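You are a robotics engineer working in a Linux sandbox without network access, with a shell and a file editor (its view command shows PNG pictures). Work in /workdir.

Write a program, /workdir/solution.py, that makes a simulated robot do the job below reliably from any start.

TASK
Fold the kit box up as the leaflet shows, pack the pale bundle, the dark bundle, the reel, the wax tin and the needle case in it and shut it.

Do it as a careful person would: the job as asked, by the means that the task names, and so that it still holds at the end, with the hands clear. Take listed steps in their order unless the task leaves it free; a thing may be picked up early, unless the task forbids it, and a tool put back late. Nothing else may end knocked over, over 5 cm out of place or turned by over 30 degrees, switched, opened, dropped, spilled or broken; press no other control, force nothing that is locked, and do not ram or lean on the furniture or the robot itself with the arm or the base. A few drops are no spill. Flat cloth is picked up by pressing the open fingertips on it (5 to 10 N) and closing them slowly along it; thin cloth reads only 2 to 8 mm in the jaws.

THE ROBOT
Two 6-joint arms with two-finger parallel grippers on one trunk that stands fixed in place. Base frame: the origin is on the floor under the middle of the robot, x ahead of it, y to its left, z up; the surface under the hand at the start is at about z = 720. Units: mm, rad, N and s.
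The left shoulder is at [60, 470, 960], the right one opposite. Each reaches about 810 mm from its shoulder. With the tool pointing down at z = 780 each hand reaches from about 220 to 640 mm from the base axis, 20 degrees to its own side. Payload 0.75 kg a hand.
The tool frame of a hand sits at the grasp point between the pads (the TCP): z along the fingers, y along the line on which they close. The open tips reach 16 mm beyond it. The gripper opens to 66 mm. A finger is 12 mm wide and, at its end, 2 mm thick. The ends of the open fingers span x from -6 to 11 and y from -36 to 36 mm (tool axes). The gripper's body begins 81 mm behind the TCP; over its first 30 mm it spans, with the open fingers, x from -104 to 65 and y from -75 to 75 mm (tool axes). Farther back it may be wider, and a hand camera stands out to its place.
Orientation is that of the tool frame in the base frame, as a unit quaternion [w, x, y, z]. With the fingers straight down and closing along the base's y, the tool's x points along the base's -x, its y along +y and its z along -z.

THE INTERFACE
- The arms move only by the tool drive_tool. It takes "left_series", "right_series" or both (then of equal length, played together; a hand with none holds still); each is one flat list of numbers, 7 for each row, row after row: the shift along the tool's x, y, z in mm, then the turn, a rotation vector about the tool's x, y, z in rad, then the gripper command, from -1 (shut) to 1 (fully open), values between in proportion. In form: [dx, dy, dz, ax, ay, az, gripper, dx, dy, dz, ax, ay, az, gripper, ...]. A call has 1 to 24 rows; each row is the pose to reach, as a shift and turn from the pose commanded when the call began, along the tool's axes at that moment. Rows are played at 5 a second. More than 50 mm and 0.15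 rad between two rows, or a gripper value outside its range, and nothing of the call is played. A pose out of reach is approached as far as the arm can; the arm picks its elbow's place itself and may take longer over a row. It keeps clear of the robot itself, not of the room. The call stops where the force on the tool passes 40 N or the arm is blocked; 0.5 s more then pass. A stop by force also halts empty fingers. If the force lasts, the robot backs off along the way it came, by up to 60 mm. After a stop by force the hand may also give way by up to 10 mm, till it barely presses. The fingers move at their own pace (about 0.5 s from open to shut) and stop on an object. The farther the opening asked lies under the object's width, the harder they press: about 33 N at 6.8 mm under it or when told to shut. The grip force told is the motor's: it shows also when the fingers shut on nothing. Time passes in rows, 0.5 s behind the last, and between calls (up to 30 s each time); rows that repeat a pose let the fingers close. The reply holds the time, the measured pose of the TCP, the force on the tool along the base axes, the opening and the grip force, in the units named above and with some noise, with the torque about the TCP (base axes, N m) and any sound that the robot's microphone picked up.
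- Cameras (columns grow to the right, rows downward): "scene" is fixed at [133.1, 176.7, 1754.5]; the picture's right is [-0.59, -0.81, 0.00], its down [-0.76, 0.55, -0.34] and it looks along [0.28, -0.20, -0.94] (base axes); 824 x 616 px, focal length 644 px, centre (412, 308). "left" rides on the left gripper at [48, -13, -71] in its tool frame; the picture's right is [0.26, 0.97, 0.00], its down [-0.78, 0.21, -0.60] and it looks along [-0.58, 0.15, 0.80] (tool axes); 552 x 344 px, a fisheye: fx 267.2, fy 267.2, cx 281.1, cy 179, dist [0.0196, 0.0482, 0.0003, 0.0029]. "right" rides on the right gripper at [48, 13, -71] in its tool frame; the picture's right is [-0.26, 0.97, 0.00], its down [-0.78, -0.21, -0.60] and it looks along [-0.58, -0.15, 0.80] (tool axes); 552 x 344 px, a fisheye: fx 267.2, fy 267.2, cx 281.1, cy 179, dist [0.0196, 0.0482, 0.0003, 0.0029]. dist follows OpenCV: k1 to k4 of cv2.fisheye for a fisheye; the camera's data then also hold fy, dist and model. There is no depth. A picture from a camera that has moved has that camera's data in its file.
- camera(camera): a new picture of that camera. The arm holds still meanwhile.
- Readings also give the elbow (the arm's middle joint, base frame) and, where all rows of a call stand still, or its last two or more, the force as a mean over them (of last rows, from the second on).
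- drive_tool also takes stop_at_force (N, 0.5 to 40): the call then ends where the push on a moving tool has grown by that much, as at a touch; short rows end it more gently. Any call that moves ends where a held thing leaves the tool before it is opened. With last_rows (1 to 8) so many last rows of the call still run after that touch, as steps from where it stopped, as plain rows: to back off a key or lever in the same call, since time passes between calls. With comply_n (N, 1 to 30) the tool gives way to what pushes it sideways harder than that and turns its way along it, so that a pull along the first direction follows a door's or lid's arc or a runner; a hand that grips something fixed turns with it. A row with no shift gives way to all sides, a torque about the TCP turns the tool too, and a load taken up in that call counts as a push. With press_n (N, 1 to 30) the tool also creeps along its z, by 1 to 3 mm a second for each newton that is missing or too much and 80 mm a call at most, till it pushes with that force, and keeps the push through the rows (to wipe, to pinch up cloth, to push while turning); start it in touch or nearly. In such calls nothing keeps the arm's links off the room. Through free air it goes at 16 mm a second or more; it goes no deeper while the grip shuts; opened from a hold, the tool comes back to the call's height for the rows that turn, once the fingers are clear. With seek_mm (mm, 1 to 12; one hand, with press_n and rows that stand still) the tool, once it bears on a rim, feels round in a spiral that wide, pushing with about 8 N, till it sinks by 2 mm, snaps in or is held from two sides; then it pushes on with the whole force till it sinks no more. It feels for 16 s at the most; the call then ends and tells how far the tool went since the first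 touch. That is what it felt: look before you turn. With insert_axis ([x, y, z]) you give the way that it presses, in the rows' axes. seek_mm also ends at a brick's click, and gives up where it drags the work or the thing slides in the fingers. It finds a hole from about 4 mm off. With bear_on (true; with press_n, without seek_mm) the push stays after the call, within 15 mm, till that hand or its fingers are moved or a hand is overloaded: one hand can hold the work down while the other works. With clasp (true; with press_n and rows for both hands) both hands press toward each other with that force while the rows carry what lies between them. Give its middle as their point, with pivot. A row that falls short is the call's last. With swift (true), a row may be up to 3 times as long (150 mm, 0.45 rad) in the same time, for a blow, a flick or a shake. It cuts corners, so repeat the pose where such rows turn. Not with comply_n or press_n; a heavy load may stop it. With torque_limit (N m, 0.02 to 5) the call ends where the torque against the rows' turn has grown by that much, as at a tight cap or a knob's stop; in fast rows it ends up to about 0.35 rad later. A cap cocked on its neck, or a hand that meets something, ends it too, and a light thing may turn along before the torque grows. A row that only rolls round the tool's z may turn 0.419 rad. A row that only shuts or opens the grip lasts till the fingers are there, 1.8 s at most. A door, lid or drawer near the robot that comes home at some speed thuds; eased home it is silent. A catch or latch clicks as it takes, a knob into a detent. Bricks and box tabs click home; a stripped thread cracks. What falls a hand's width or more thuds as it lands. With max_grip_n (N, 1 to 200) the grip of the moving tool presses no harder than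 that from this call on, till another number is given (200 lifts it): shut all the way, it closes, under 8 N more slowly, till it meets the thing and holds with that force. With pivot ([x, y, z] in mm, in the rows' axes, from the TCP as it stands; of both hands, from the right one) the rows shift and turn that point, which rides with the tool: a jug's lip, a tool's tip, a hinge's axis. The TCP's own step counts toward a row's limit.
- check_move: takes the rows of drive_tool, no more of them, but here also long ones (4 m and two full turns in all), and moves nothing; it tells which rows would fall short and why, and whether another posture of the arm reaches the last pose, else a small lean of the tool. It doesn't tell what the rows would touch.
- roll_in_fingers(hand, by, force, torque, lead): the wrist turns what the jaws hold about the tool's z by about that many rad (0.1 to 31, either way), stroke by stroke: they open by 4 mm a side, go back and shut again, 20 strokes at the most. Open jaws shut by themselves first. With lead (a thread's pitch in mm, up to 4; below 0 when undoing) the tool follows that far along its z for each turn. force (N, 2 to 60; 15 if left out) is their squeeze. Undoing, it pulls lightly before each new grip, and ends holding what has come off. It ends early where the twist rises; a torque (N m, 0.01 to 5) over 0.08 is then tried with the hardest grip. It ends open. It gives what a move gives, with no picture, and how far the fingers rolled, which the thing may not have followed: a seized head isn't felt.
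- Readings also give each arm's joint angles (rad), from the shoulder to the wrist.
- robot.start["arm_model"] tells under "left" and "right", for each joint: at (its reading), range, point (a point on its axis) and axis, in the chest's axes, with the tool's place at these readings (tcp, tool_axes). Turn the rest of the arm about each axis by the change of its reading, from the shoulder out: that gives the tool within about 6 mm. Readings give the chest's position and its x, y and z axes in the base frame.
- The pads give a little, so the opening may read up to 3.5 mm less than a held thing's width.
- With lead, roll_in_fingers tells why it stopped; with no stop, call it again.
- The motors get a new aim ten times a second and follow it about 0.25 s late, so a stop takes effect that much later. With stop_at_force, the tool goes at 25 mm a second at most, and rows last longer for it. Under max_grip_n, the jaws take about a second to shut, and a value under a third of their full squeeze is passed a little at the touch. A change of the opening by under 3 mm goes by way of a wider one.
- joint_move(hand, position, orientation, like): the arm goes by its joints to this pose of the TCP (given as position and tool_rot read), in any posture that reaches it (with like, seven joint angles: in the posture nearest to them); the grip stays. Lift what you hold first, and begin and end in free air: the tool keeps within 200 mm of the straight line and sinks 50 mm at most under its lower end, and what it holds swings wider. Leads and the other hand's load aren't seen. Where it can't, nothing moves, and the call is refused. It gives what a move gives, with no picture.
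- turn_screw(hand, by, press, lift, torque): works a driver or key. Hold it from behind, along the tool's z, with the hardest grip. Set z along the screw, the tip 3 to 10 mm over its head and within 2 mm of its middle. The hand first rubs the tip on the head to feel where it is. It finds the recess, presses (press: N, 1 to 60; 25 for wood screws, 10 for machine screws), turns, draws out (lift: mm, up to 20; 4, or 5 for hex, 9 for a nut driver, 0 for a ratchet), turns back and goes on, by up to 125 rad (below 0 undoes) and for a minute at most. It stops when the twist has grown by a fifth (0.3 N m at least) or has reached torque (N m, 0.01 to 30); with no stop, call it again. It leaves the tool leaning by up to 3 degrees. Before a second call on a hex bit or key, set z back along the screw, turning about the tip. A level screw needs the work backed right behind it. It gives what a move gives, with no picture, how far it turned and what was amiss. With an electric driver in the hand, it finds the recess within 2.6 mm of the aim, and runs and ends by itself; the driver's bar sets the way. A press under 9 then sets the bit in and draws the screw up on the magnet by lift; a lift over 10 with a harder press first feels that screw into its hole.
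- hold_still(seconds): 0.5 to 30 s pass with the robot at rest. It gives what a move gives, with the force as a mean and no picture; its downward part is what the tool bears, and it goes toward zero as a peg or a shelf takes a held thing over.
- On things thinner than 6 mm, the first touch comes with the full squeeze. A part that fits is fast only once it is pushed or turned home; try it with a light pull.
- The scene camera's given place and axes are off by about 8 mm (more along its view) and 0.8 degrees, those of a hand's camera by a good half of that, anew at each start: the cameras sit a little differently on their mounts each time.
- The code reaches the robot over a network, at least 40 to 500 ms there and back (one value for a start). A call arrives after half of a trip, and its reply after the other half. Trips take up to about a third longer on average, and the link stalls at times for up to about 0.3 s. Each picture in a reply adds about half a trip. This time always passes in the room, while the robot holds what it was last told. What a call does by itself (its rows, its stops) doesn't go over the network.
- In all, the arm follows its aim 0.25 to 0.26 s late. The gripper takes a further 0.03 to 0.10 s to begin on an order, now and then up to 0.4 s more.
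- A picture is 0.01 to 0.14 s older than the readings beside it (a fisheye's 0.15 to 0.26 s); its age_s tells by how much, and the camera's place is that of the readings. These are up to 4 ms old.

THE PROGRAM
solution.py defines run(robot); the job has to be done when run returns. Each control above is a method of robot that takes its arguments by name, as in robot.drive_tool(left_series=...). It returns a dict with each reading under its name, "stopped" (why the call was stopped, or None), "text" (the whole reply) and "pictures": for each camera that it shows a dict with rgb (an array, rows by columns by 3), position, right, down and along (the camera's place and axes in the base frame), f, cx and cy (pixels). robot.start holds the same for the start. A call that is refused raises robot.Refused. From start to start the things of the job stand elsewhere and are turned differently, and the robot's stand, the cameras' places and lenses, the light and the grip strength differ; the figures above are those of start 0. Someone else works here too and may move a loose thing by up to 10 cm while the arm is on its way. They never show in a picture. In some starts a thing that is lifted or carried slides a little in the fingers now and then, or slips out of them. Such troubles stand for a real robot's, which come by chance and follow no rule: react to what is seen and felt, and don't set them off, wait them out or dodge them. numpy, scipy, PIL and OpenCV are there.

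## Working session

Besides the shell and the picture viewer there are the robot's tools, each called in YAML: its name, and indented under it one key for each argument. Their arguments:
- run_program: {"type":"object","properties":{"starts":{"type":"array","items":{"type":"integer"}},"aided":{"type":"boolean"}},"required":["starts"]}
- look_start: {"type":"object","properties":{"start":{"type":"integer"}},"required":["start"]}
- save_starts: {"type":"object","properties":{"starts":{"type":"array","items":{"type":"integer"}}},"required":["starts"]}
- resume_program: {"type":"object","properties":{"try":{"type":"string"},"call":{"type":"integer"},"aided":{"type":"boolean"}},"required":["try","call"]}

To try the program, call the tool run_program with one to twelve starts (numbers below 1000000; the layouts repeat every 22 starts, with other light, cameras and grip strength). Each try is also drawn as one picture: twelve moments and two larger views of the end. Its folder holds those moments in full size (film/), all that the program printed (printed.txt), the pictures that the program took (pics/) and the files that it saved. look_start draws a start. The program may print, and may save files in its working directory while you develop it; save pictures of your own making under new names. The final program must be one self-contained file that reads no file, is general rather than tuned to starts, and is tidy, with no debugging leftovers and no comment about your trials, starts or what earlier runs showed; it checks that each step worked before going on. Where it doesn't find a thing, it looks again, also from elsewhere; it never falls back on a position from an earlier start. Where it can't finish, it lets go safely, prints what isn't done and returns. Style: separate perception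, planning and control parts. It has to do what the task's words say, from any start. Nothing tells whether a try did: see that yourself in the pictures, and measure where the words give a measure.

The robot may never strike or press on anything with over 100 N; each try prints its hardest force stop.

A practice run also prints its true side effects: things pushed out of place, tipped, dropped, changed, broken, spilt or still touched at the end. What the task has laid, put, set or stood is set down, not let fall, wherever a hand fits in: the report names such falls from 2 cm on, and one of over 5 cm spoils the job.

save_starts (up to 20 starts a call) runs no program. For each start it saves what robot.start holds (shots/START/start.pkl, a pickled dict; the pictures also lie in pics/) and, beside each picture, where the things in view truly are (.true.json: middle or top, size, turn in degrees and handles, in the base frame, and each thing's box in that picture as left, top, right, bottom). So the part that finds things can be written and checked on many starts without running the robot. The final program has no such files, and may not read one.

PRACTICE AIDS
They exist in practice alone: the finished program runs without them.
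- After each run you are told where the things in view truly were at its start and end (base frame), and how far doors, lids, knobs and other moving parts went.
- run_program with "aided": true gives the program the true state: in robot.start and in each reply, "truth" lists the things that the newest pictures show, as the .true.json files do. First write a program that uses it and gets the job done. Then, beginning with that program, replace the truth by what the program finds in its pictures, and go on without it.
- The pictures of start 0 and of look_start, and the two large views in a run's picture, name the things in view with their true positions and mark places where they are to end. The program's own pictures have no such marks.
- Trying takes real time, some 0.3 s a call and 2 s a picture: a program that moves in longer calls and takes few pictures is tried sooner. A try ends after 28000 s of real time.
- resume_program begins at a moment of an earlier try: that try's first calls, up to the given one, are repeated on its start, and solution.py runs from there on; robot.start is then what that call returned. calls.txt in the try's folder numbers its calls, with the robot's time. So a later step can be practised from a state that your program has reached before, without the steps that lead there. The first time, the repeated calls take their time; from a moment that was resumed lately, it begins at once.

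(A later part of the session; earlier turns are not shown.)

View /workdir/tmp/a.png

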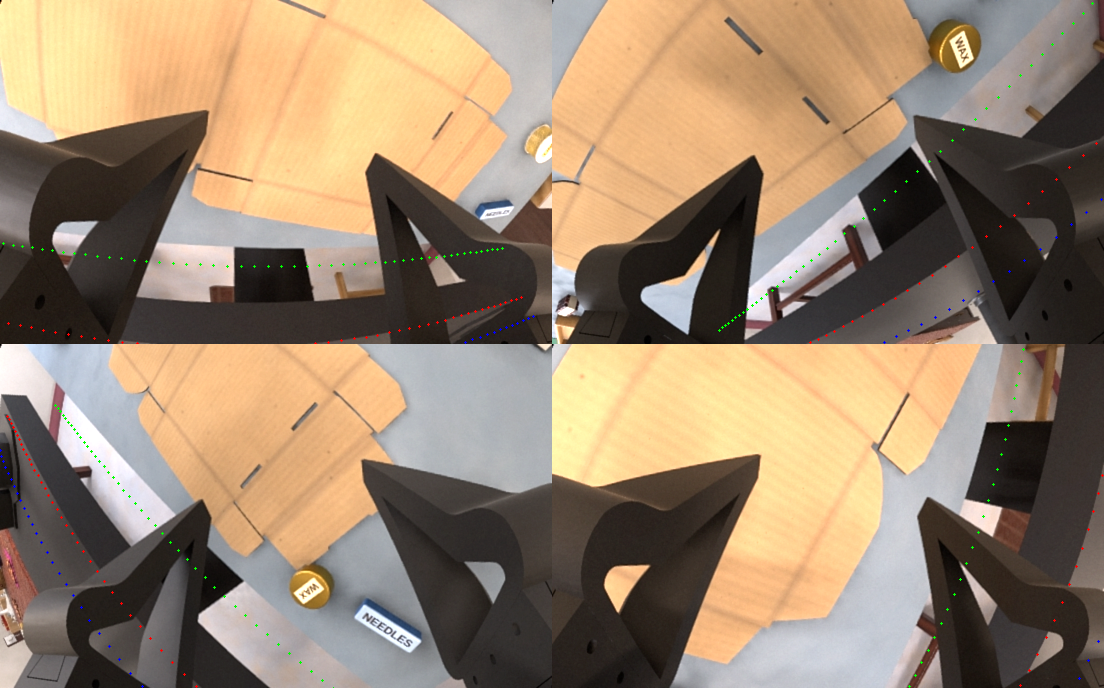

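```bash
cd /workdir; ls; wc -l src/* dev/*; cat src/10_geometry.py src/20_card.py src/30_arm.py
```

```text
__pycache__
dev
mk.sh
pics
runs
shots
solution.py
src
start0
tmp
   95 src/10_geometry.py
  101 src/20_card.py
  133 src/30_arm.py
  221 src/40_vision.py
   31 src/60_plan.py
  147 src/70_control.py
   15 dev/cal1.py
   25 dev/cal2.py
   10 dev/cal3.py
   31 dev/cal4.py
   40 dev/cal5.py
   18 dev/cal6.py
   18 dev/cal7.py
   21 dev/e1.py
   29 dev/e10.py
   20 dev/e2.py
   28 dev/e3.py
   21 dev/e4.py
   18 dev/e5.py
   22 dev/e6.py
   23 dev/e7.py
   18 dev/e8.py
   19 dev/e9.py
   20 dev/fing.py
   37 dev/fing2.py
   14 dev/geo.py
   14 dev/kin0.py
   81 dev/lib0.py
    4 dev/load.py
    8 dev/off.py
   19 dev/ortho.py
   22 dev/srv.py
   22 dev/srv2.py
   14 dev/srv3.py
   13 dev/t1.py
   19 dev/t2.py
   22 dev/tcal.py
   29 dev/tile.py
   65 dev/v0.py
  107 dev/x.py
 1614 total
"""Fold the kit box as its leaflet shows, pack the five things and shut it.

Units are mm, N and degrees unless a name says otherwise; joint angles are in rad.
Poses are 4 x 4 matrices.
"""
import itertools
from collections import namedtuple

import cv2
import numpy as np
from scipy.spatial.transform import Rotation


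# ======================================================================================
# Geometry
# ======================================================================================

TABLE = 720.0
HANDS = ("left", "right")
EX, EY, EZ = np.eye(3)


class Trouble(Exception):
    """A step did not work and cannot be put right."""


def vec(*values):
    return np.array(values, float)


def unit(v):
    v = np.asarray(v, float)
    return v / (np.linalg.norm(v, axis=-1, keepdims=True) + 1e-12)


def sind(degrees):
    return np.sin(np.radians(degrees))


def cosd(degrees):
    return np.cos(np.radians(degrees))


def wrap(degrees, period=360.0):
    return (degrees + period / 2) % period - period / 2


def spin(rotation_vector):
    return cv2.Rodrigues(np.asarray(rotation_vector, float))[0]


def turn(axis, degrees):
    return spin(unit(axis) * np.radians(degrees))


def rotation_vector(rotation):
    return Rotation.from_matrix(rotation).as_rotvec()


def pose(rotation=np.eye(3), position=(0, 0, 0)):
    result = np.eye(4)
    result[:3, :3], result[:3, 3] = rotation, position
    return result


def turn_about(point, axis, degrees):
    rotation = turn(axis, degrees)
    return pose(rotation, point - rotation @ point)


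def nudge(six):
    """Pose of a shift (first three numbers) and a turn in degrees (last three)."""
    return pose(spin(np.radians(six[3:])), six[:3])


def carry(transform, points):
    return np.asarray(points, float) @ transform[:3, :3].T + transform[:3, 3]


def inverse(transform):
    return np.linalg.inv(transform)


def twists(transform):
    """Motions (columns: speed at the origin, turn) of a frame per mm along and per degree about its axes."""
    axes, origin = transform[:3, :3], transform[:3, 3]
    turns = np.radians(axes)
    return np.block([[axes, np.cross(origin, turns.T).T], [np.zeros((3, 3)), turns]])


def on_table(place):
    """Pose of something that lies on the table at (x, y, yaw)."""
    return pose(turn(EZ, place[2]), (place[0], place[1], TABLE))


# ======================================================================================
# The card: its panels as they lie flat (x across, y toward the lid, origin under the floor's middle)
# ======================================================================================

THICK = 2.5
SIDE_X, SIDE_END, WALL_Y, WALL = 81.5, 83.2, 86.6, 51.2
RIDGE, INNER = 6.9, 49.0
LID_X, LID, WING, FLAP = 77.0, 162.8, 43.5, 42.0
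LID_Y = WALL_Y + WALL
SIGNS = (-1, 1)

Panel = namedtuple("Panel", "parent hinge outward outline")


def _panels():
    def whole(half):
        return half + [(-x, y) for x, y in reversed(half)]

    top, inner, tip = -LID_Y, -LID_Y - RIDGE, LID_Y + LID
    panels = {
        "floor": (None, (0, 0), (0, 1), whole([(SIDE_X, -WALL_Y), (SIDE_X, WALL_Y)])),
        "front": ("floor", (0, -WALL_Y), (0, -1), whole([(83.5, top), (83.5, -WALL_Y)])),
        "ridge": ("front", (0, top), (0, -1), whole([(79.3, inner), (79.3, top)])),
        "inner": ("ridge", (0, inner), (0, -1), whole([(76, inner - INNER), (79.3, inner)])),
        "back": ("floor", (0, WALL_Y), (0, 1), whole([(SIDE_X, WALL_Y), (SIDE_X, LID_Y)])),
        "lid": ("back", (0, LID_Y), (0, 1), whole([(LID_X, LID_Y), (LID_X, tip)])),
        "flap": ("lid", (0, tip), (0, 1), whole([(73, tip), (60.3, tip + FLAP)])),
    }
    for s in SIGNS:
        pairs = {
            "side": ("floor", (SIDE_X, 0), (1, 0),
                     [(SIDE_X, -SIDE_END), (133, -SIDE_END), (133, SIDE_END), (SIDE_X, SIDE_END)]),
            "front ear": (("side", s), (108, -SIDE_END), (0, -1),
                          [(85, -142.5), (120.3, -142.5), (131.5, -123), (131.5, -SIDE_END), (85, -SIDE_END)]),
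            "back ear": (("side", s), (108, SIDE_END), (0, 1),
                         [(85, SIDE_END), (131.5, SIDE_END), (131.5, 121), (120, 141), (85, 141)]),
            "wing": ("lid", (LID_X, 220), (1, 0),
                     [(LID_X, 143), (91, 149), (104, 163), (120.5, 190), (120.5, 275), (LID_X, 292.5)]),
            "tab": ("inner", (45, inner - INNER), (0, -1),
                    [(30, -196.4), (59, -196.4), (61, inner - INNER), (28, inner - INNER)]),
        }
        for name, (parent, hinge, outward, outline) in pairs.items():
            panels[name, s] = (parent, (s * hinge[0], hinge[1]), (s * outward[0], outward[1]),
                               [(s * x, y) for x, y in outline[::s]])
    return {name: Panel(parent, vec(*hinge, THICK / 2), vec(*outward, 0), np.array(outline, float))
            for name, (parent, hinge, outward, outline) in panels.items()}


PANELS = _panels()


def _rim(panel, step=5.0):
    """Points along a panel's outline, with the outward direction at each."""
    points, normals = [], []
    for a, b in zip(panel.outline, np.roll(panel.outline, -1, axis=0)):
        length = np.linalg.norm(b - a)
        if length > 12:
            along = (b - a) / length
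            for distance in np.linspace(3, length - 3, int(length / step)):
                points.append((*(a + along * distance), THICK / 2))
                normals.append((along[1], -along[0], 0))
    return np.array(points), np.array(normals)


RIMS = {name: _rim(panel) for name, panel in PANELS.items()}


class Box:
    """Where the card lies (x, y, yaw) and how far each panel is folded."""

    def __init__(self, place, folds=()):
        self.place = np.array(place, float)
        self.folds = dict.fromkeys(PANELS, 0.0)
        self.folds.update(folds)

    def folded(self, folds):
        return Box(self.place, {**self.folds, **folds})

    def frames(self):
        """Each panel's transform from flat card coordinates to the room."""
        frames = {None: on_table(self.place)}
        for name, panel in PANELS.items():
            frames[name] = frames[panel.parent] @ turn_about(panel.hinge, np.cross(panel.outward, EZ), self.folds[name])
        del frames[None]
        return frames

    def first_hit(self, eye, points, frames=None):
        """Distance from the eye to the card along the ray through each point; inf where it misses."""
        nearest = np.full(len(points), np.inf)
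        rays = unit(points - eye)
        for name, frame in (frames or self.frames()).items():
            start, local = carry(inverse(frame), eye), rays @ frame[:3, :3]
            distance = (THICK / 2 - start[2]) / np.where(abs(local[:, 2]) < 1e-6, 1e-6, local[:, 2])
            spot = start[:2] + local[:, :2] * distance[:, None]
            outline = PANELS[name].outline
            edges, offsets = np.roll(outline, -1, axis=0) - outline, spot[:, None] - outline
            inside = (edges[:, 0] * offsets[..., 1] >= edges[:, 1] * offsets[..., 0]).all(1) & (distance > 0)
            nearest = np.where(inside, np.minimum(nearest, distance), nearest)
        return nearest


# ======================================================================================
# The arms: kinematics, and how the true arm differs from its readings
# ======================================================================================

TIP = vec(3.5, 0.0, 16.0)
OPEN = 66.0
USED_JOINTS = [0, 1, 3, 4, 5, 6]


def reported_pose(reply, hand):
    w, x, y, z = reply[hand + "_tool_rot"]
    return pose(Rotation.from_quat([x, y, z, w]).as_matrix(), reply[hand + "_position"])


def aim(direction, closing, point, at=TIP):
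    """Tool pose with the fingers along `direction`, closing along `closing`, and the tool's point `at` on `point`."""
    z = unit(direction)
    y = unit(closing - z * (z @ closing))
    axes = np.stack([np.cross(y, z), y, z], axis=1)
    return pose(axes, point - axes @ at)


def camera_pose(picture):
    axes = np.stack([picture["right"], picture["down"], picture["along"]], axis=1)
    return pose(Rotation.from_matrix(axes).as_matrix(), picture["position"])


class Arm:
    """Joints: heading, lean of the upper arm from upright, bend of the elbow, and the wrist's roll, pitch and spin.

    `errors` holds the joints' zero errors (degrees), then a nudge of the shoulder and one of the camera's mount.
    """

    SPREAD = vec(1, 1, 1, 2.5, 2.5, 3, 6, 6, 5, 0.4, 0.4, 0.4, 4, 4, 4, 0.5, 0.5, 0.5)
    TOOL_AXES = pose(np.array([[0, 0, 1], [0, 1, 0], [-1, 0, 0]]))
    LOW = vec(-3.0, -1.55, 0.25, -2.95, 0.2, -2.95)
    HIGH = vec(3.0, 1.36, 2.8, 2.95, 2.1, 2.95)
    MASSES = ((1, (0, 0, 208), 0.79), (2, (105, 0, 0), 0.32), (3, (-48, 0, 0), 0.41), (4, (47, 0, 0), 0.115),
              (5, (90, 0, 15), 0.7))

    def __init__(self, hand, start):
        model = start["arm_model"][hand]
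        points = np.array(model["point"])[USED_JOINTS]
        self.side = 1 if hand == "left" else -1
        self.shoulder = points[1] + start["chest position"]
        self.upper, self.fore, self.hand = (np.linalg.norm(a - b) for a, b in (
            (points[2], points[1]), (points[4], points[2]), (points[4], model["tcp"])))
        self.mount = inverse(reported_pose(start, hand)) @ camera_pose(start["pictures"][hand])
        self.errors = np.zeros(18)

    def links(self, q):
        """Frames at the six joints and at the tool, as the robot believes them."""
        steps = ((EZ, q[0], self.shoulder), (EY, q[1], 0 * EX), (EY, q[2] - np.pi / 2, self.upper * EZ),
                 (EX, q[3], self.fore * EX), (EY, q[4], 0 * EX), (EX, q[5], 0 * EX))
        frames = list(itertools.accumulate((pose(spin(axis * angle), shift) for axis, angle, shift in steps), np.matmul))
        return frames + [frames[-1] @ pose(position=self.hand * EX) @ self.TOOL_AXES]

    @staticmethod
    def joint_axes(frames):
        return np.array([frame[:3, k] for frame, k in zip(frames, (2, 1, 1, 0, 1, 0))])

    def solve(self, tool, near=None):
        """Joint angles for a believed tool pose; the wrist's pitch is positive unless `near` is closer to its twin."""
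        wrist = tool[:3, 3] - self.hand * tool[:3, 2] - self.shoulder
        span = np.linalg.norm(wrist)
        lift, bend = np.arccos(np.clip([
            (self.upper ** 2 + span ** 2 - self.fore ** 2) / (2 * self.upper * span),
            (span ** 2 - self.upper ** 2 - self.fore ** 2) / (2 * self.upper * self.fore)], -1, 1))
        heading, lean = np.arctan2(wrist[1], wrist[0]), np.arccos(wrist[2] / span) - lift
        m = (spin(EZ * heading) @ spin(EY * (lean + bend - np.pi / 2))).T @ tool[:3, :3] @ self.TOOL_AXES[:3, :3].T
        q = vec(heading, lean, bend, np.arctan2(m[1, 0], -m[2, 0]), np.arccos(np.clip(m[0, 0], -1, 1)),
                np.arctan2(m[0, 1], m[0, 2]))
        if near is None:
            return q
        twins = np.array([q, q * [1, 1, 1, 1, -1, 1] + [0, 0, 0, np.pi, 0, np.pi]])
        twins = near + wrap(twins - near, 2 * np.pi)
        return twins[np.argmin(abs(twins - near).sum(1))]

    def seat(self):
        return pose(position=self.shoulder) @ nudge(self.errors[6:12]) @ pose(position=-self.shoulder)

    def true_links(self, q):
        seat = self.seat()
        return [seat @ frame for frame in self.links(q + np.radians(self.errors[:6]))]

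    def true_tool(self, q):
        return self.true_links(q)[-1]

    def true_mount(self):
        return pose(position=self.errors[12:15]) @ self.mount @ nudge(np.r_[0, 0, 0, self.errors[15:]])

    def joints_for(self, tool, near=None):
        """The readings at which the true tool has this pose."""
        zero = np.radians(self.errors[:6])
        return self.solve(inverse(self.seat()) @ tool, None if near is None else near + zero) - zero

    def margin(self, q):
        """How far (rad) the nearest joint is from the end of its comfortable range."""
        return min((q - self.LOW).min(), (self.HIGH - q).min())

    def torques(self, frames, point, force):
        """Joint torques (N m) of a force at a point of the hand."""
        levers = point - np.array([frame[:3, 3] for frame in frames[:6]])
        return (np.cross(levers, force) * self.joint_axes(frames)).sum(1) / 1000

    def weight(self, frames):
        """Joint torques of the arm's own weight."""
        total = np.zeros(6)
        for link, offset, mass in self.MASSES:
            total[:link + 1] += self.torques(frames, carry(frames[link], offset), -9.81 * mass * EZ)[:link + 1]
        return total

    def true_camera(self, reported):
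        """True pose of the hand's camera from the reported one, and its motion per unit of each error."""
        frames = self.true_links(self.solve(reported @ inverse(self.mount)))
        camera = frames[-1] @ self.true_mount()
        turns = np.radians(self.joint_axes(frames))
        joints = np.r_[np.cross([frame[:3, 3] for frame in frames[:6]], turns).T, turns.T]
        seat = twists(pose(position=frames[0][:3, 3]))
        return camera, np.c_[joints, seat, twists(frames[-1])[:, :3], twists(camera)[:, 3:]]


class SceneCamera:
    SPREAD = vec(8, 8, 14, 0.8, 0.8, 0.8)

    def __init__(self):
        self.errors = np.zeros(6)

    def true_camera(self, reported):
        camera = reported @ nudge(self.errors)
        return camera, twists(camera)
```

```bash
cd /workdir; cat src/60_plan.py src/70_control.py dev/x.py mk.sh
```

```text
# ======================================================================================
# Planning: where to look from
# ======================================================================================

def calibration_postures(arm, box, start, count=13):
    """Varied postures that show the flat card to a hand's camera, ordered into a short tour from `start`."""
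    random, card = np.random.default_rng(0), on_table(box.place)
    postures = []
    for _ in range(6000):
        tip = carry(card, random.uniform((-120, -190, 60), (120, 300, 170)))
        tilt = turn(EX, random.uniform(-40, 40)) @ turn(EY, random.uniform(-40, 40)) @ turn(EZ, random.uniform(-180, 180))
        tool = aim(-tilt[:, 2], tilt[:, 1], tip)
        eye, ray = carry(tool, arm.mount[:3, 3]), tool[:3, :3] @ vec(-0.35, 0, 0.93)
        spot = carry(inverse(card), eye + ray * (TABLE - eye[2]) / ray[2])
        body = carry(tool, vec(0, 0, -110))
        if (280 < tip[0] < 540 and 270 < body[0] < 500 and arm.side * body[1] > -150
                and ray[2] < -0.5 and abs(spot[0]) < 90 and -130 < spot[1] < 260):
            q = arm.joints_for(tool)
            if arm.margin(q) > 0.2 and abs(q[3]) < 1.5 and abs(q[5]) < 2.6:
                postures.append(q)
        if len(postures) == 12 * count:
            break
    postures = np.array(postures)
    scaled = postures / postures.std(0)
    chosen = [int(np.argmin(abs(postures - start).sum(1)))]
    while len(chosen) < count:
        chosen.append(int(np.linalg.norm(scaled[:, None] - scaled[chosen], axis=2).min(1).argmax()))
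    tour = [chosen.pop(0)]
    while chosen:
        tour.append(chosen.pop(int(abs(postures[chosen] - postures[tour[-1]]).max(1).argmin())))
    return postures[tour]
# ======================================================================================
# Control: driving the arms
# ======================================================================================

Aim = namedtuple("Aim", "joints opening push")
NO_PUSH = np.zeros(3)


class Drive:
    """One arm's commands. Its joints sag and stick, so each command leads the angles that are wanted."""

    SAG = np.radians(vec(0, 0.142, 0.12, 0, 0, 0))
    FRICTION = np.radians(vec(0.1, 0.3, 0.48, 0.2, 0.25, 0.22))
    LOAD_FRICTION = np.radians(vec(0, 0.075, 0, 0, 0, 0))
    STIFFNESS = vec(60, 300, 300, 40, 50, 30)

    def __init__(self, arm, joints):
        self.arm = arm
        self.aim = Aim(joints, OPEN, NO_PUSH)
        self.command = None
        self.sense = np.zeros(6)
        self.trim = np.zeros((2, 6))

    def advance(self, goal):
        """The believed tool pose to command so that the arm comes to the next aim."""
        self.sense = np.clip(self.sense + (goal.joints - self.aim.joints) / np.radians(0.03), -1, 1)
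        self.aim = goal
        frames = self.arm.links(goal.joints)
        weight = self.arm.weight(frames)
        lead = (0.85 * self.sense * (self.FRICTION + self.LOAD_FRICTION * abs(weight)) - self.SAG * weight
                + (self.trim[1] * (1 + self.sense) + self.trim[0] * (1 - self.sense)) / 2
                + self.arm.torques(frames, carry(frames[-1], TIP), goal.push) / self.STIFFNESS)
        return self.arm.links(goal.joints + lead)[-1]

    def learn(self, joints, gain):
        """Take up what a free move fell short by."""
        short = self.aim.joints - joints
        self.trim = np.clip(self.trim + gain * short * np.array([self.sense < -0.9, self.sense > 0.9]), -0.012, 0.012)


class Rig:
    """Both arms, moved in the room's true coordinates."""

    def __init__(self, robot):
        self.robot, self.reply = robot, robot.start
        self.arms = {hand: Arm(hand, robot.start) for hand in HANDS}
        self.drives = {hand: Drive(arm, arm.solve(reported_pose(self.reply, hand))) for hand, arm in self.arms.items()}

    def joints(self, hand):
        return self.arms[hand].solve(reported_pose(self.reply, hand), self.drives[hand].aim.joints)

    def tool(self, hand):
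        """Where the tool is."""
        return self.arms[hand].true_tool(self.joints(hand))

    def goal(self, hand):
        """Where the tool was last sent."""
        return self.arms[hand].true_tool(self.drives[hand].aim.joints)

    def lag(self, hand):
        return carry(self.tool(hand), TIP) - carry(self.goal(hand), TIP)

    def width(self, hand):
        return self.reply[hand + "_grip_width"]

    def anchor(self, hand):
        """Make the commanded pose known: rows are relative to it, and a stop changes it."""
        drive = self.drives[hand]
        command = drive.advance(drive.aim._replace(joints=self.joints(hand), push=NO_PUSH))
        x, y, z, w = Rotation.from_matrix(command[:3, :3]).as_quat().tolist()
        self.reply = self.robot.joint_move(hand=hand, position=command[:3, 3].tolist(), orientation=[w, x, y, z],
                                           like=list(self.reply[hand + "_joint angles"]))
        drive.command = command

    def play(self, aims, **options):
        """Play each hand's aims, five a second; tells whether all were played."""
        count = max(len(series) for series in aims.values())
        for first in range(0, count, 24):
            rows = {hand + "_series": self._rows(hand, [series[min(k, len(series) - 1)]
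                                                        for k in range(first, min(first + 24, count))])
                    for hand, series in aims.items()}
            self.reply = self.robot.drive_tool(**rows, **options)
            if self.reply["stopped"] or "short by" in self.reply["text"]:
                for hand in aims:
                    self.drives[hand].aim = self.drives[hand].aim._replace(joints=self.joints(hand))
                    self.drives[hand].command = reported_pose(self.reply, hand)
                return False
        return True

    def _rows(self, hand, aims):
        drive, rows = self.drives[hand], []
        origin = inverse(drive.command)
        for goal in aims:
            drive.command = drive.advance(goal)
            step = origin @ drive.command
            rows += [*step[:3, 3], *rotation_vector(step[:3, :3]), np.clip(2 * goal.opening / OPEN - 1, -1, 1)]
        return [float(value) for value in rows]

    def line(self, hand, tools, pace=25.0, opening=None, push=NO_PUSH):
        """Aims along straight lines through tool poses, `pace` mm a row at most."""
        arm, last = self.arms[hand], self.drives[hand].aim
        joints, previous = [last.joints], self.goal(hand)
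        for tool in tools:
            start, shift = carry(previous, TIP), carry(tool, TIP) - carry(previous, TIP)
            rotation = rotation_vector(previous[:3, :3].T @ tool[:3, :3])
            count = int(max(np.linalg.norm(shift) / pace, np.linalg.norm(rotation) / min(0.09, pace / 100)) + 0.999) or 1
            for share in np.arange(1, count + 1) / count:
                axes = previous[:3, :3] @ spin(rotation * share)
                joints.append(arm.joints_for(pose(axes, start + shift * share - axes @ TIP), joints[-1]))
            previous = tool
        return self._aims(last, joints[1:], opening, push)

    def swing(self, hand, postures, opening=None):
        """Aims along straight lines in joint space."""
        arm, last = self.arms[hand], self.drives[hand].aim
        joints = [last.joints]
        for posture in postures:
            samples = np.linspace(joints[-1], posture, 13)
            tools = [arm.links(q)[-1] for q in samples]
            steps = [inverse(a) @ b for a, b in zip(tools, tools[1:])]
            rows = max(max(np.linalg.norm(step[:3, 3]) / 32, np.linalg.norm(rotation_vector(step[:3, :3])) / 0.1)
                       for step in steps)
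            joints += list(np.linspace(joints[-1], posture, int(12 * rows) + 2)[1:])
        return self._aims(last, joints[1:], opening, NO_PUSH)

    @staticmethod
    def _aims(last, joints, opening, push):
        opening = last.opening if opening is None else opening
        return [Aim(q, last.opening + (opening - last.opening) * share, last.push + (push - last.push) * share)
                for q, share in zip(joints, np.arange(1, len(joints) + 1) / len(joints))]

    def move(self, hand, *tools, **how):
        return self.play({hand: self.line(hand, tools, **how)})

    def settle(self, hand, within=0.7):
        """Bring a free hand to where it was sent."""
        drive = self.drives[hand]
        for _ in range(4):
            if np.linalg.norm(self.lag(hand)) < within:
                break
            goal, joints = drive.aim, self.joints(hand)
            drive.learn(joints, 0.6)
            drive.aim = goal._replace(joints=joints)
            self.play({hand: [goal, goal]})

    def look(self, camera):
        return View(camera, self.robot.camera(camera=camera)["pictures"][camera])
# ---- experiment helpers ----
import pickle, time, os
np.set_printoptions(precision=1,suppress=True,linewidth=200)
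LOG=open('log.txt','w')
def log(*a):
    print(*a,file=LOG);LOG.flush()
FLAT={'left back ear':(-107.1,111.8),'back wall':(0,112.2),'left side':(-107.2,0),'front wall':(0,-112.2),'wall top':(0,-141.2),'inner wall':(0,-169.6),'right front ear':(107.1,-112.3),'left lid wing':(-96.9,222.7),'lid':(0,219.3),'left front ear':(-107.1,-112.3),'right back ear':(107.1,111.8),'right lid wing':(96.9,222.7),'lid flap':(0,321.6),'right side':(107.2,0),'':(0,0)}
def truthplace(T):
    a=[];b=[];flat=all(abs(t.get('now',0))<3 for t in T.values())
    for n,t in T.items():
        if n=='kit box' or flat and n.startswith('kit box') and n[8:] in FLAT: a.append(FLAT[n[8:]]);b.append(t['centre'][:2])
    if len(a)<4: return vec(*T['kit box']['centre'][:2],T['kit box']['yaw'])
    a=np.array(a);b=np.array(b);a0=a-a.mean(0);b0=b-b.mean(0)
    y=np.degrees(np.arctan2((a0[:,0]*b0[:,1]-a0[:,1]*b0[:,0]).sum(),(a0*b0).sum()))
    return np.r_[b.mean(0)-turn(EZ,y)[:2,:2]@a.mean(0),y]
SHORT={'left side':'sL','right side':'sR','front wall':'front','wall top':'ridge','inner wall':'inner','back wall':'back','lid':'lid','lid flap':'flap','left front ear':'feL','right front ear':'feR','left back ear':'beL','right back ear':'beR','left lid wing':'wL','right lid wing':'wR'}
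def truth(rig,tag='',cams=('scene',)):
    T={}
    for c in cams:
        rig.view=rig.look(c);T.update({t['name']:t for t in rig.robot.last.get('truth',[])})
    b=T.get('kit box')
    log('##',tag,(b['centre'],b['yaw'],b['tilt']) if b else None,' '.join(f"{SHORT.get(n[8:],n)}={t['now']:.1f}" for n,t in T.items() if 'now' in t and abs(t['now'])>.4))
    return T
def show(rig,h,tag='',box=None,at=TIP):
    p=carry(rig.tool(h),at);lag=rig.lag(h)
    if box is not None: F=on_table(box.place);p=carry(inverse(F),p);lag=lag@F[:3,:3]
    log(tag,h[0],'p',p,'lag',lag,'F',np.array(rig.reply[h+'_ft_force']),'w',rig.width(h))
def save(name,rig,**more):
    r=rig.robot;rig.robot=None;rp=rig.reply;rig.reply={k:v for k,v in rp.items() if k not in('pictures','truth')}
    st=dict(rig=dict(arms={h:a.__dict__ for h,a in rig.arms.items()},drives={h:{**d.__dict__,'arm':None,'aim':tuple(d.aim)} for h,d in rig.drives.items()},reply=rig.reply),calls=r.count,**more)
    pickle.dump(st,open(name+'.pkl','wb'));rig.robot=r;rig.reply=rp;log('saved',name,'after call',r.count)
def restore(st,robot):
    rig=Rig.__new__(Rig);rig.robot=robot;rig.reply=st['rig']['reply'];rig.arms={};rig.drives={};robot.count=st['calls']
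    for h in HANDS:
        a=rig.arms[h]=Arm.__new__(Arm);a.__dict__.update(st['rig']['arms'][h])
        d=rig.drives[h]=Drive.__new__(Drive);d.__dict__.update(st['rig']['drives'][h]);d.arm=a;d.aim=Aim(*d.aim)
    return rig
class Spy:
    def __init__(s,r): s.r=r;s.count=0;s.start=r.start;s.Refused=r.Refused
    def __getattr__(s,n):
        f=getattr(s.r,n)
        def g(**k):
            s.count+=1;s.last=r=f(**k)
            odd=[l for l in r['text'].split('\n') if l and not l.startswith(('time','left_','right_','chest','left joints','right joints'))]
            if odd and n!='camera': log('   !!',s.count,n,odd)
            return r
        return g
def load(path,robot):
    robot=Spy(robot);st=pickle.load(open('/workdir/runs/'+path+'.pkl','rb'));return restore(st,robot),st
def park(rig,h):
    a=rig.arms[h];return a.joints_for(aim(-EZ,EY,vec(330,400*a.side,960)))
def natural(rig,h,direction,closing,point,at=TIP,flip=False):
    "of the two ways round, the one with the smaller spin; `at` given for +closing"
    best=[]
    for s in(1,-1):
        T=aim(direction,s*np.asarray(closing,float),point,TIP+(at-TIP)*[1,s,1]);best.append((abs(rig.arms[h].joints_for(T)[5]),T))
    return sorted(best,key=lambda b:b[0])[int(flip)][1]
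def up(T,d): return pose(position=d*EZ)@T
def goto(rig,h,T,opening=None,above=50):
    q=rig.arms[h].joints_for(up(T,above));log('goto',h,q.round(2).tolist(),round(rig.arms[h].margin(rig.arms[h].joints_for(T)),2))
    rig.play({h:rig.swing(h,[q],opening)})
def lowest(T,opening):
    return carry(T,[TIP+(x,s*(opening/2+y),0) for x in(-4.75,4.75) for s in SIGNS for y in(0,2)])[:,2].min()
def seat(T,opening,z):
    return up(T,z-lowest(T,opening))
def pad(T,opening,inward):
    "tip of the finger whose pad faces `inward`"
    return TIP-np.sign(T[:3,1]@inward)*opening/2*EY
def jshow(rig,h,tag=''):
    d=rig.drives[h];q=rig.joints(h);qc=rig.arms[h].solve(d.command,q)
    log('    ',tag,'short',np.degrees(d.aim.joints-q).round(2).tolist(),'lead',np.degrees(qc-q).round(2).tolist(),d.sense,rig.lag(h))
def hand_spheres(side,o):
    S=[]
    for s in SIGNS:
        for d,n in((2,3),(7,3),(14,3),(24,3),(37,2),(54,2),(76,2)):
            r=(2+.33*min(d,80))/2+.5
            S+=[(x,s*(o/2+.09*d+r-.5),16-d,r) for x in np.linspace(-1.25-.36*min(d,60)+r,8.25+.2*d-r,n)]
    S+=[(x,y,-96,16) for x in(-10,10) for y in(-64,-42,-21,0,21,42,64)]
    S+=[(0,0,z,31) for z in(-125,-150,-175,-200)]
    S+=[(x,y,z,17) for x,z in((-90,-108),(-72,-118),(-97,-122),(-45,-125)) for y in(-11,11)]
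    S+=[(54,-13*side,-78,13),(36,-13*side,-92,12)]
    return np.array(S,float)
NFING=36
def body(arm,q,o):
    f=arm.true_links(q);S=hand_spheres(arm.side,o);P=carry(f[-1],S[:,:3])
    fore=np.linspace(f[4][:3,3],f[2][:3,3],9)[1:]
    return np.r_[P,fore],np.r_[S[:,3],[32]*8]
def gap_hands(a,b): return (np.linalg.norm(a[0][:,None]-b[0],axis=2)-a[1][:,None]-b[1]).min()
def gap_card(a,box,names=None,skip=0):
    out={}
    for n,f in box.frames().items():
        if names and n not in names: continue
        L=carry(inverse(f),a[0][skip:]);O=PANELS[n].outline;E=np.roll(O,-1,0)-O;R=L[:,None,:2]-O
        inside=(E[:,0]*R[...,1]>=E[:,1]*R[...,0]).all(1);t=np.clip((R*E).sum(2)/(E*E).sum(1),0,1)
        d=np.where(inside,0,np.linalg.norm(R-t[...,None]*E,axis=2).min(1))
        out[n]=(np.hypot(d,L[:,2]-1.25)-1.25-a[1][skip:]).min()
    return out
def gaps(rig):
    b={h:body(rig.arms[h],rig.drives[h].aim.joints,rig.drives[h].aim.opening) for h in HANDS}
    return round(gap_hands(b['left'],b['right']))
def retrack(rig,box,st0,T):
    "box place from truth, shifted into the calibrated frame"
    d=st0['place']-st0['true_place'];b=T['kit box'];p=vec(*b['centre'][:2],b['yaw'])
    ax=[t['axis'] for n,t in T.items() if n in('kit box front wall','kit box back wall','kit box wall top')]
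    box.place[:]=p+d
    F=on_table(box.place);return (lambda *p:carry(F,vec(*p))),(lambda *d:F[:3,:3]@vec(*d))
CAL=pickle.load(open('/workdir/runs/009_start15/cal.pkl','rb'))
#!/bin/bash
# mk.sh experiment [state.pkl]
cd /workdir
{ for f in src/*.py; do cat $f; echo; echo; done; cat dev/x.py
if [ -n "$2" ]; then python3 -c "
import sys,base64,zlib
print('import base64,zlib;STATE=pickle.loads(zlib.decompress(base64.b64decode(%r)))'%base64.b64encode(zlib.compress(open(sys.argv[1],'rb').read())))" $2; fi
for e in ${1//,/ }; do cat dev/$e.py; done; } > solution.py
python3 -m py_compile solution.py
```

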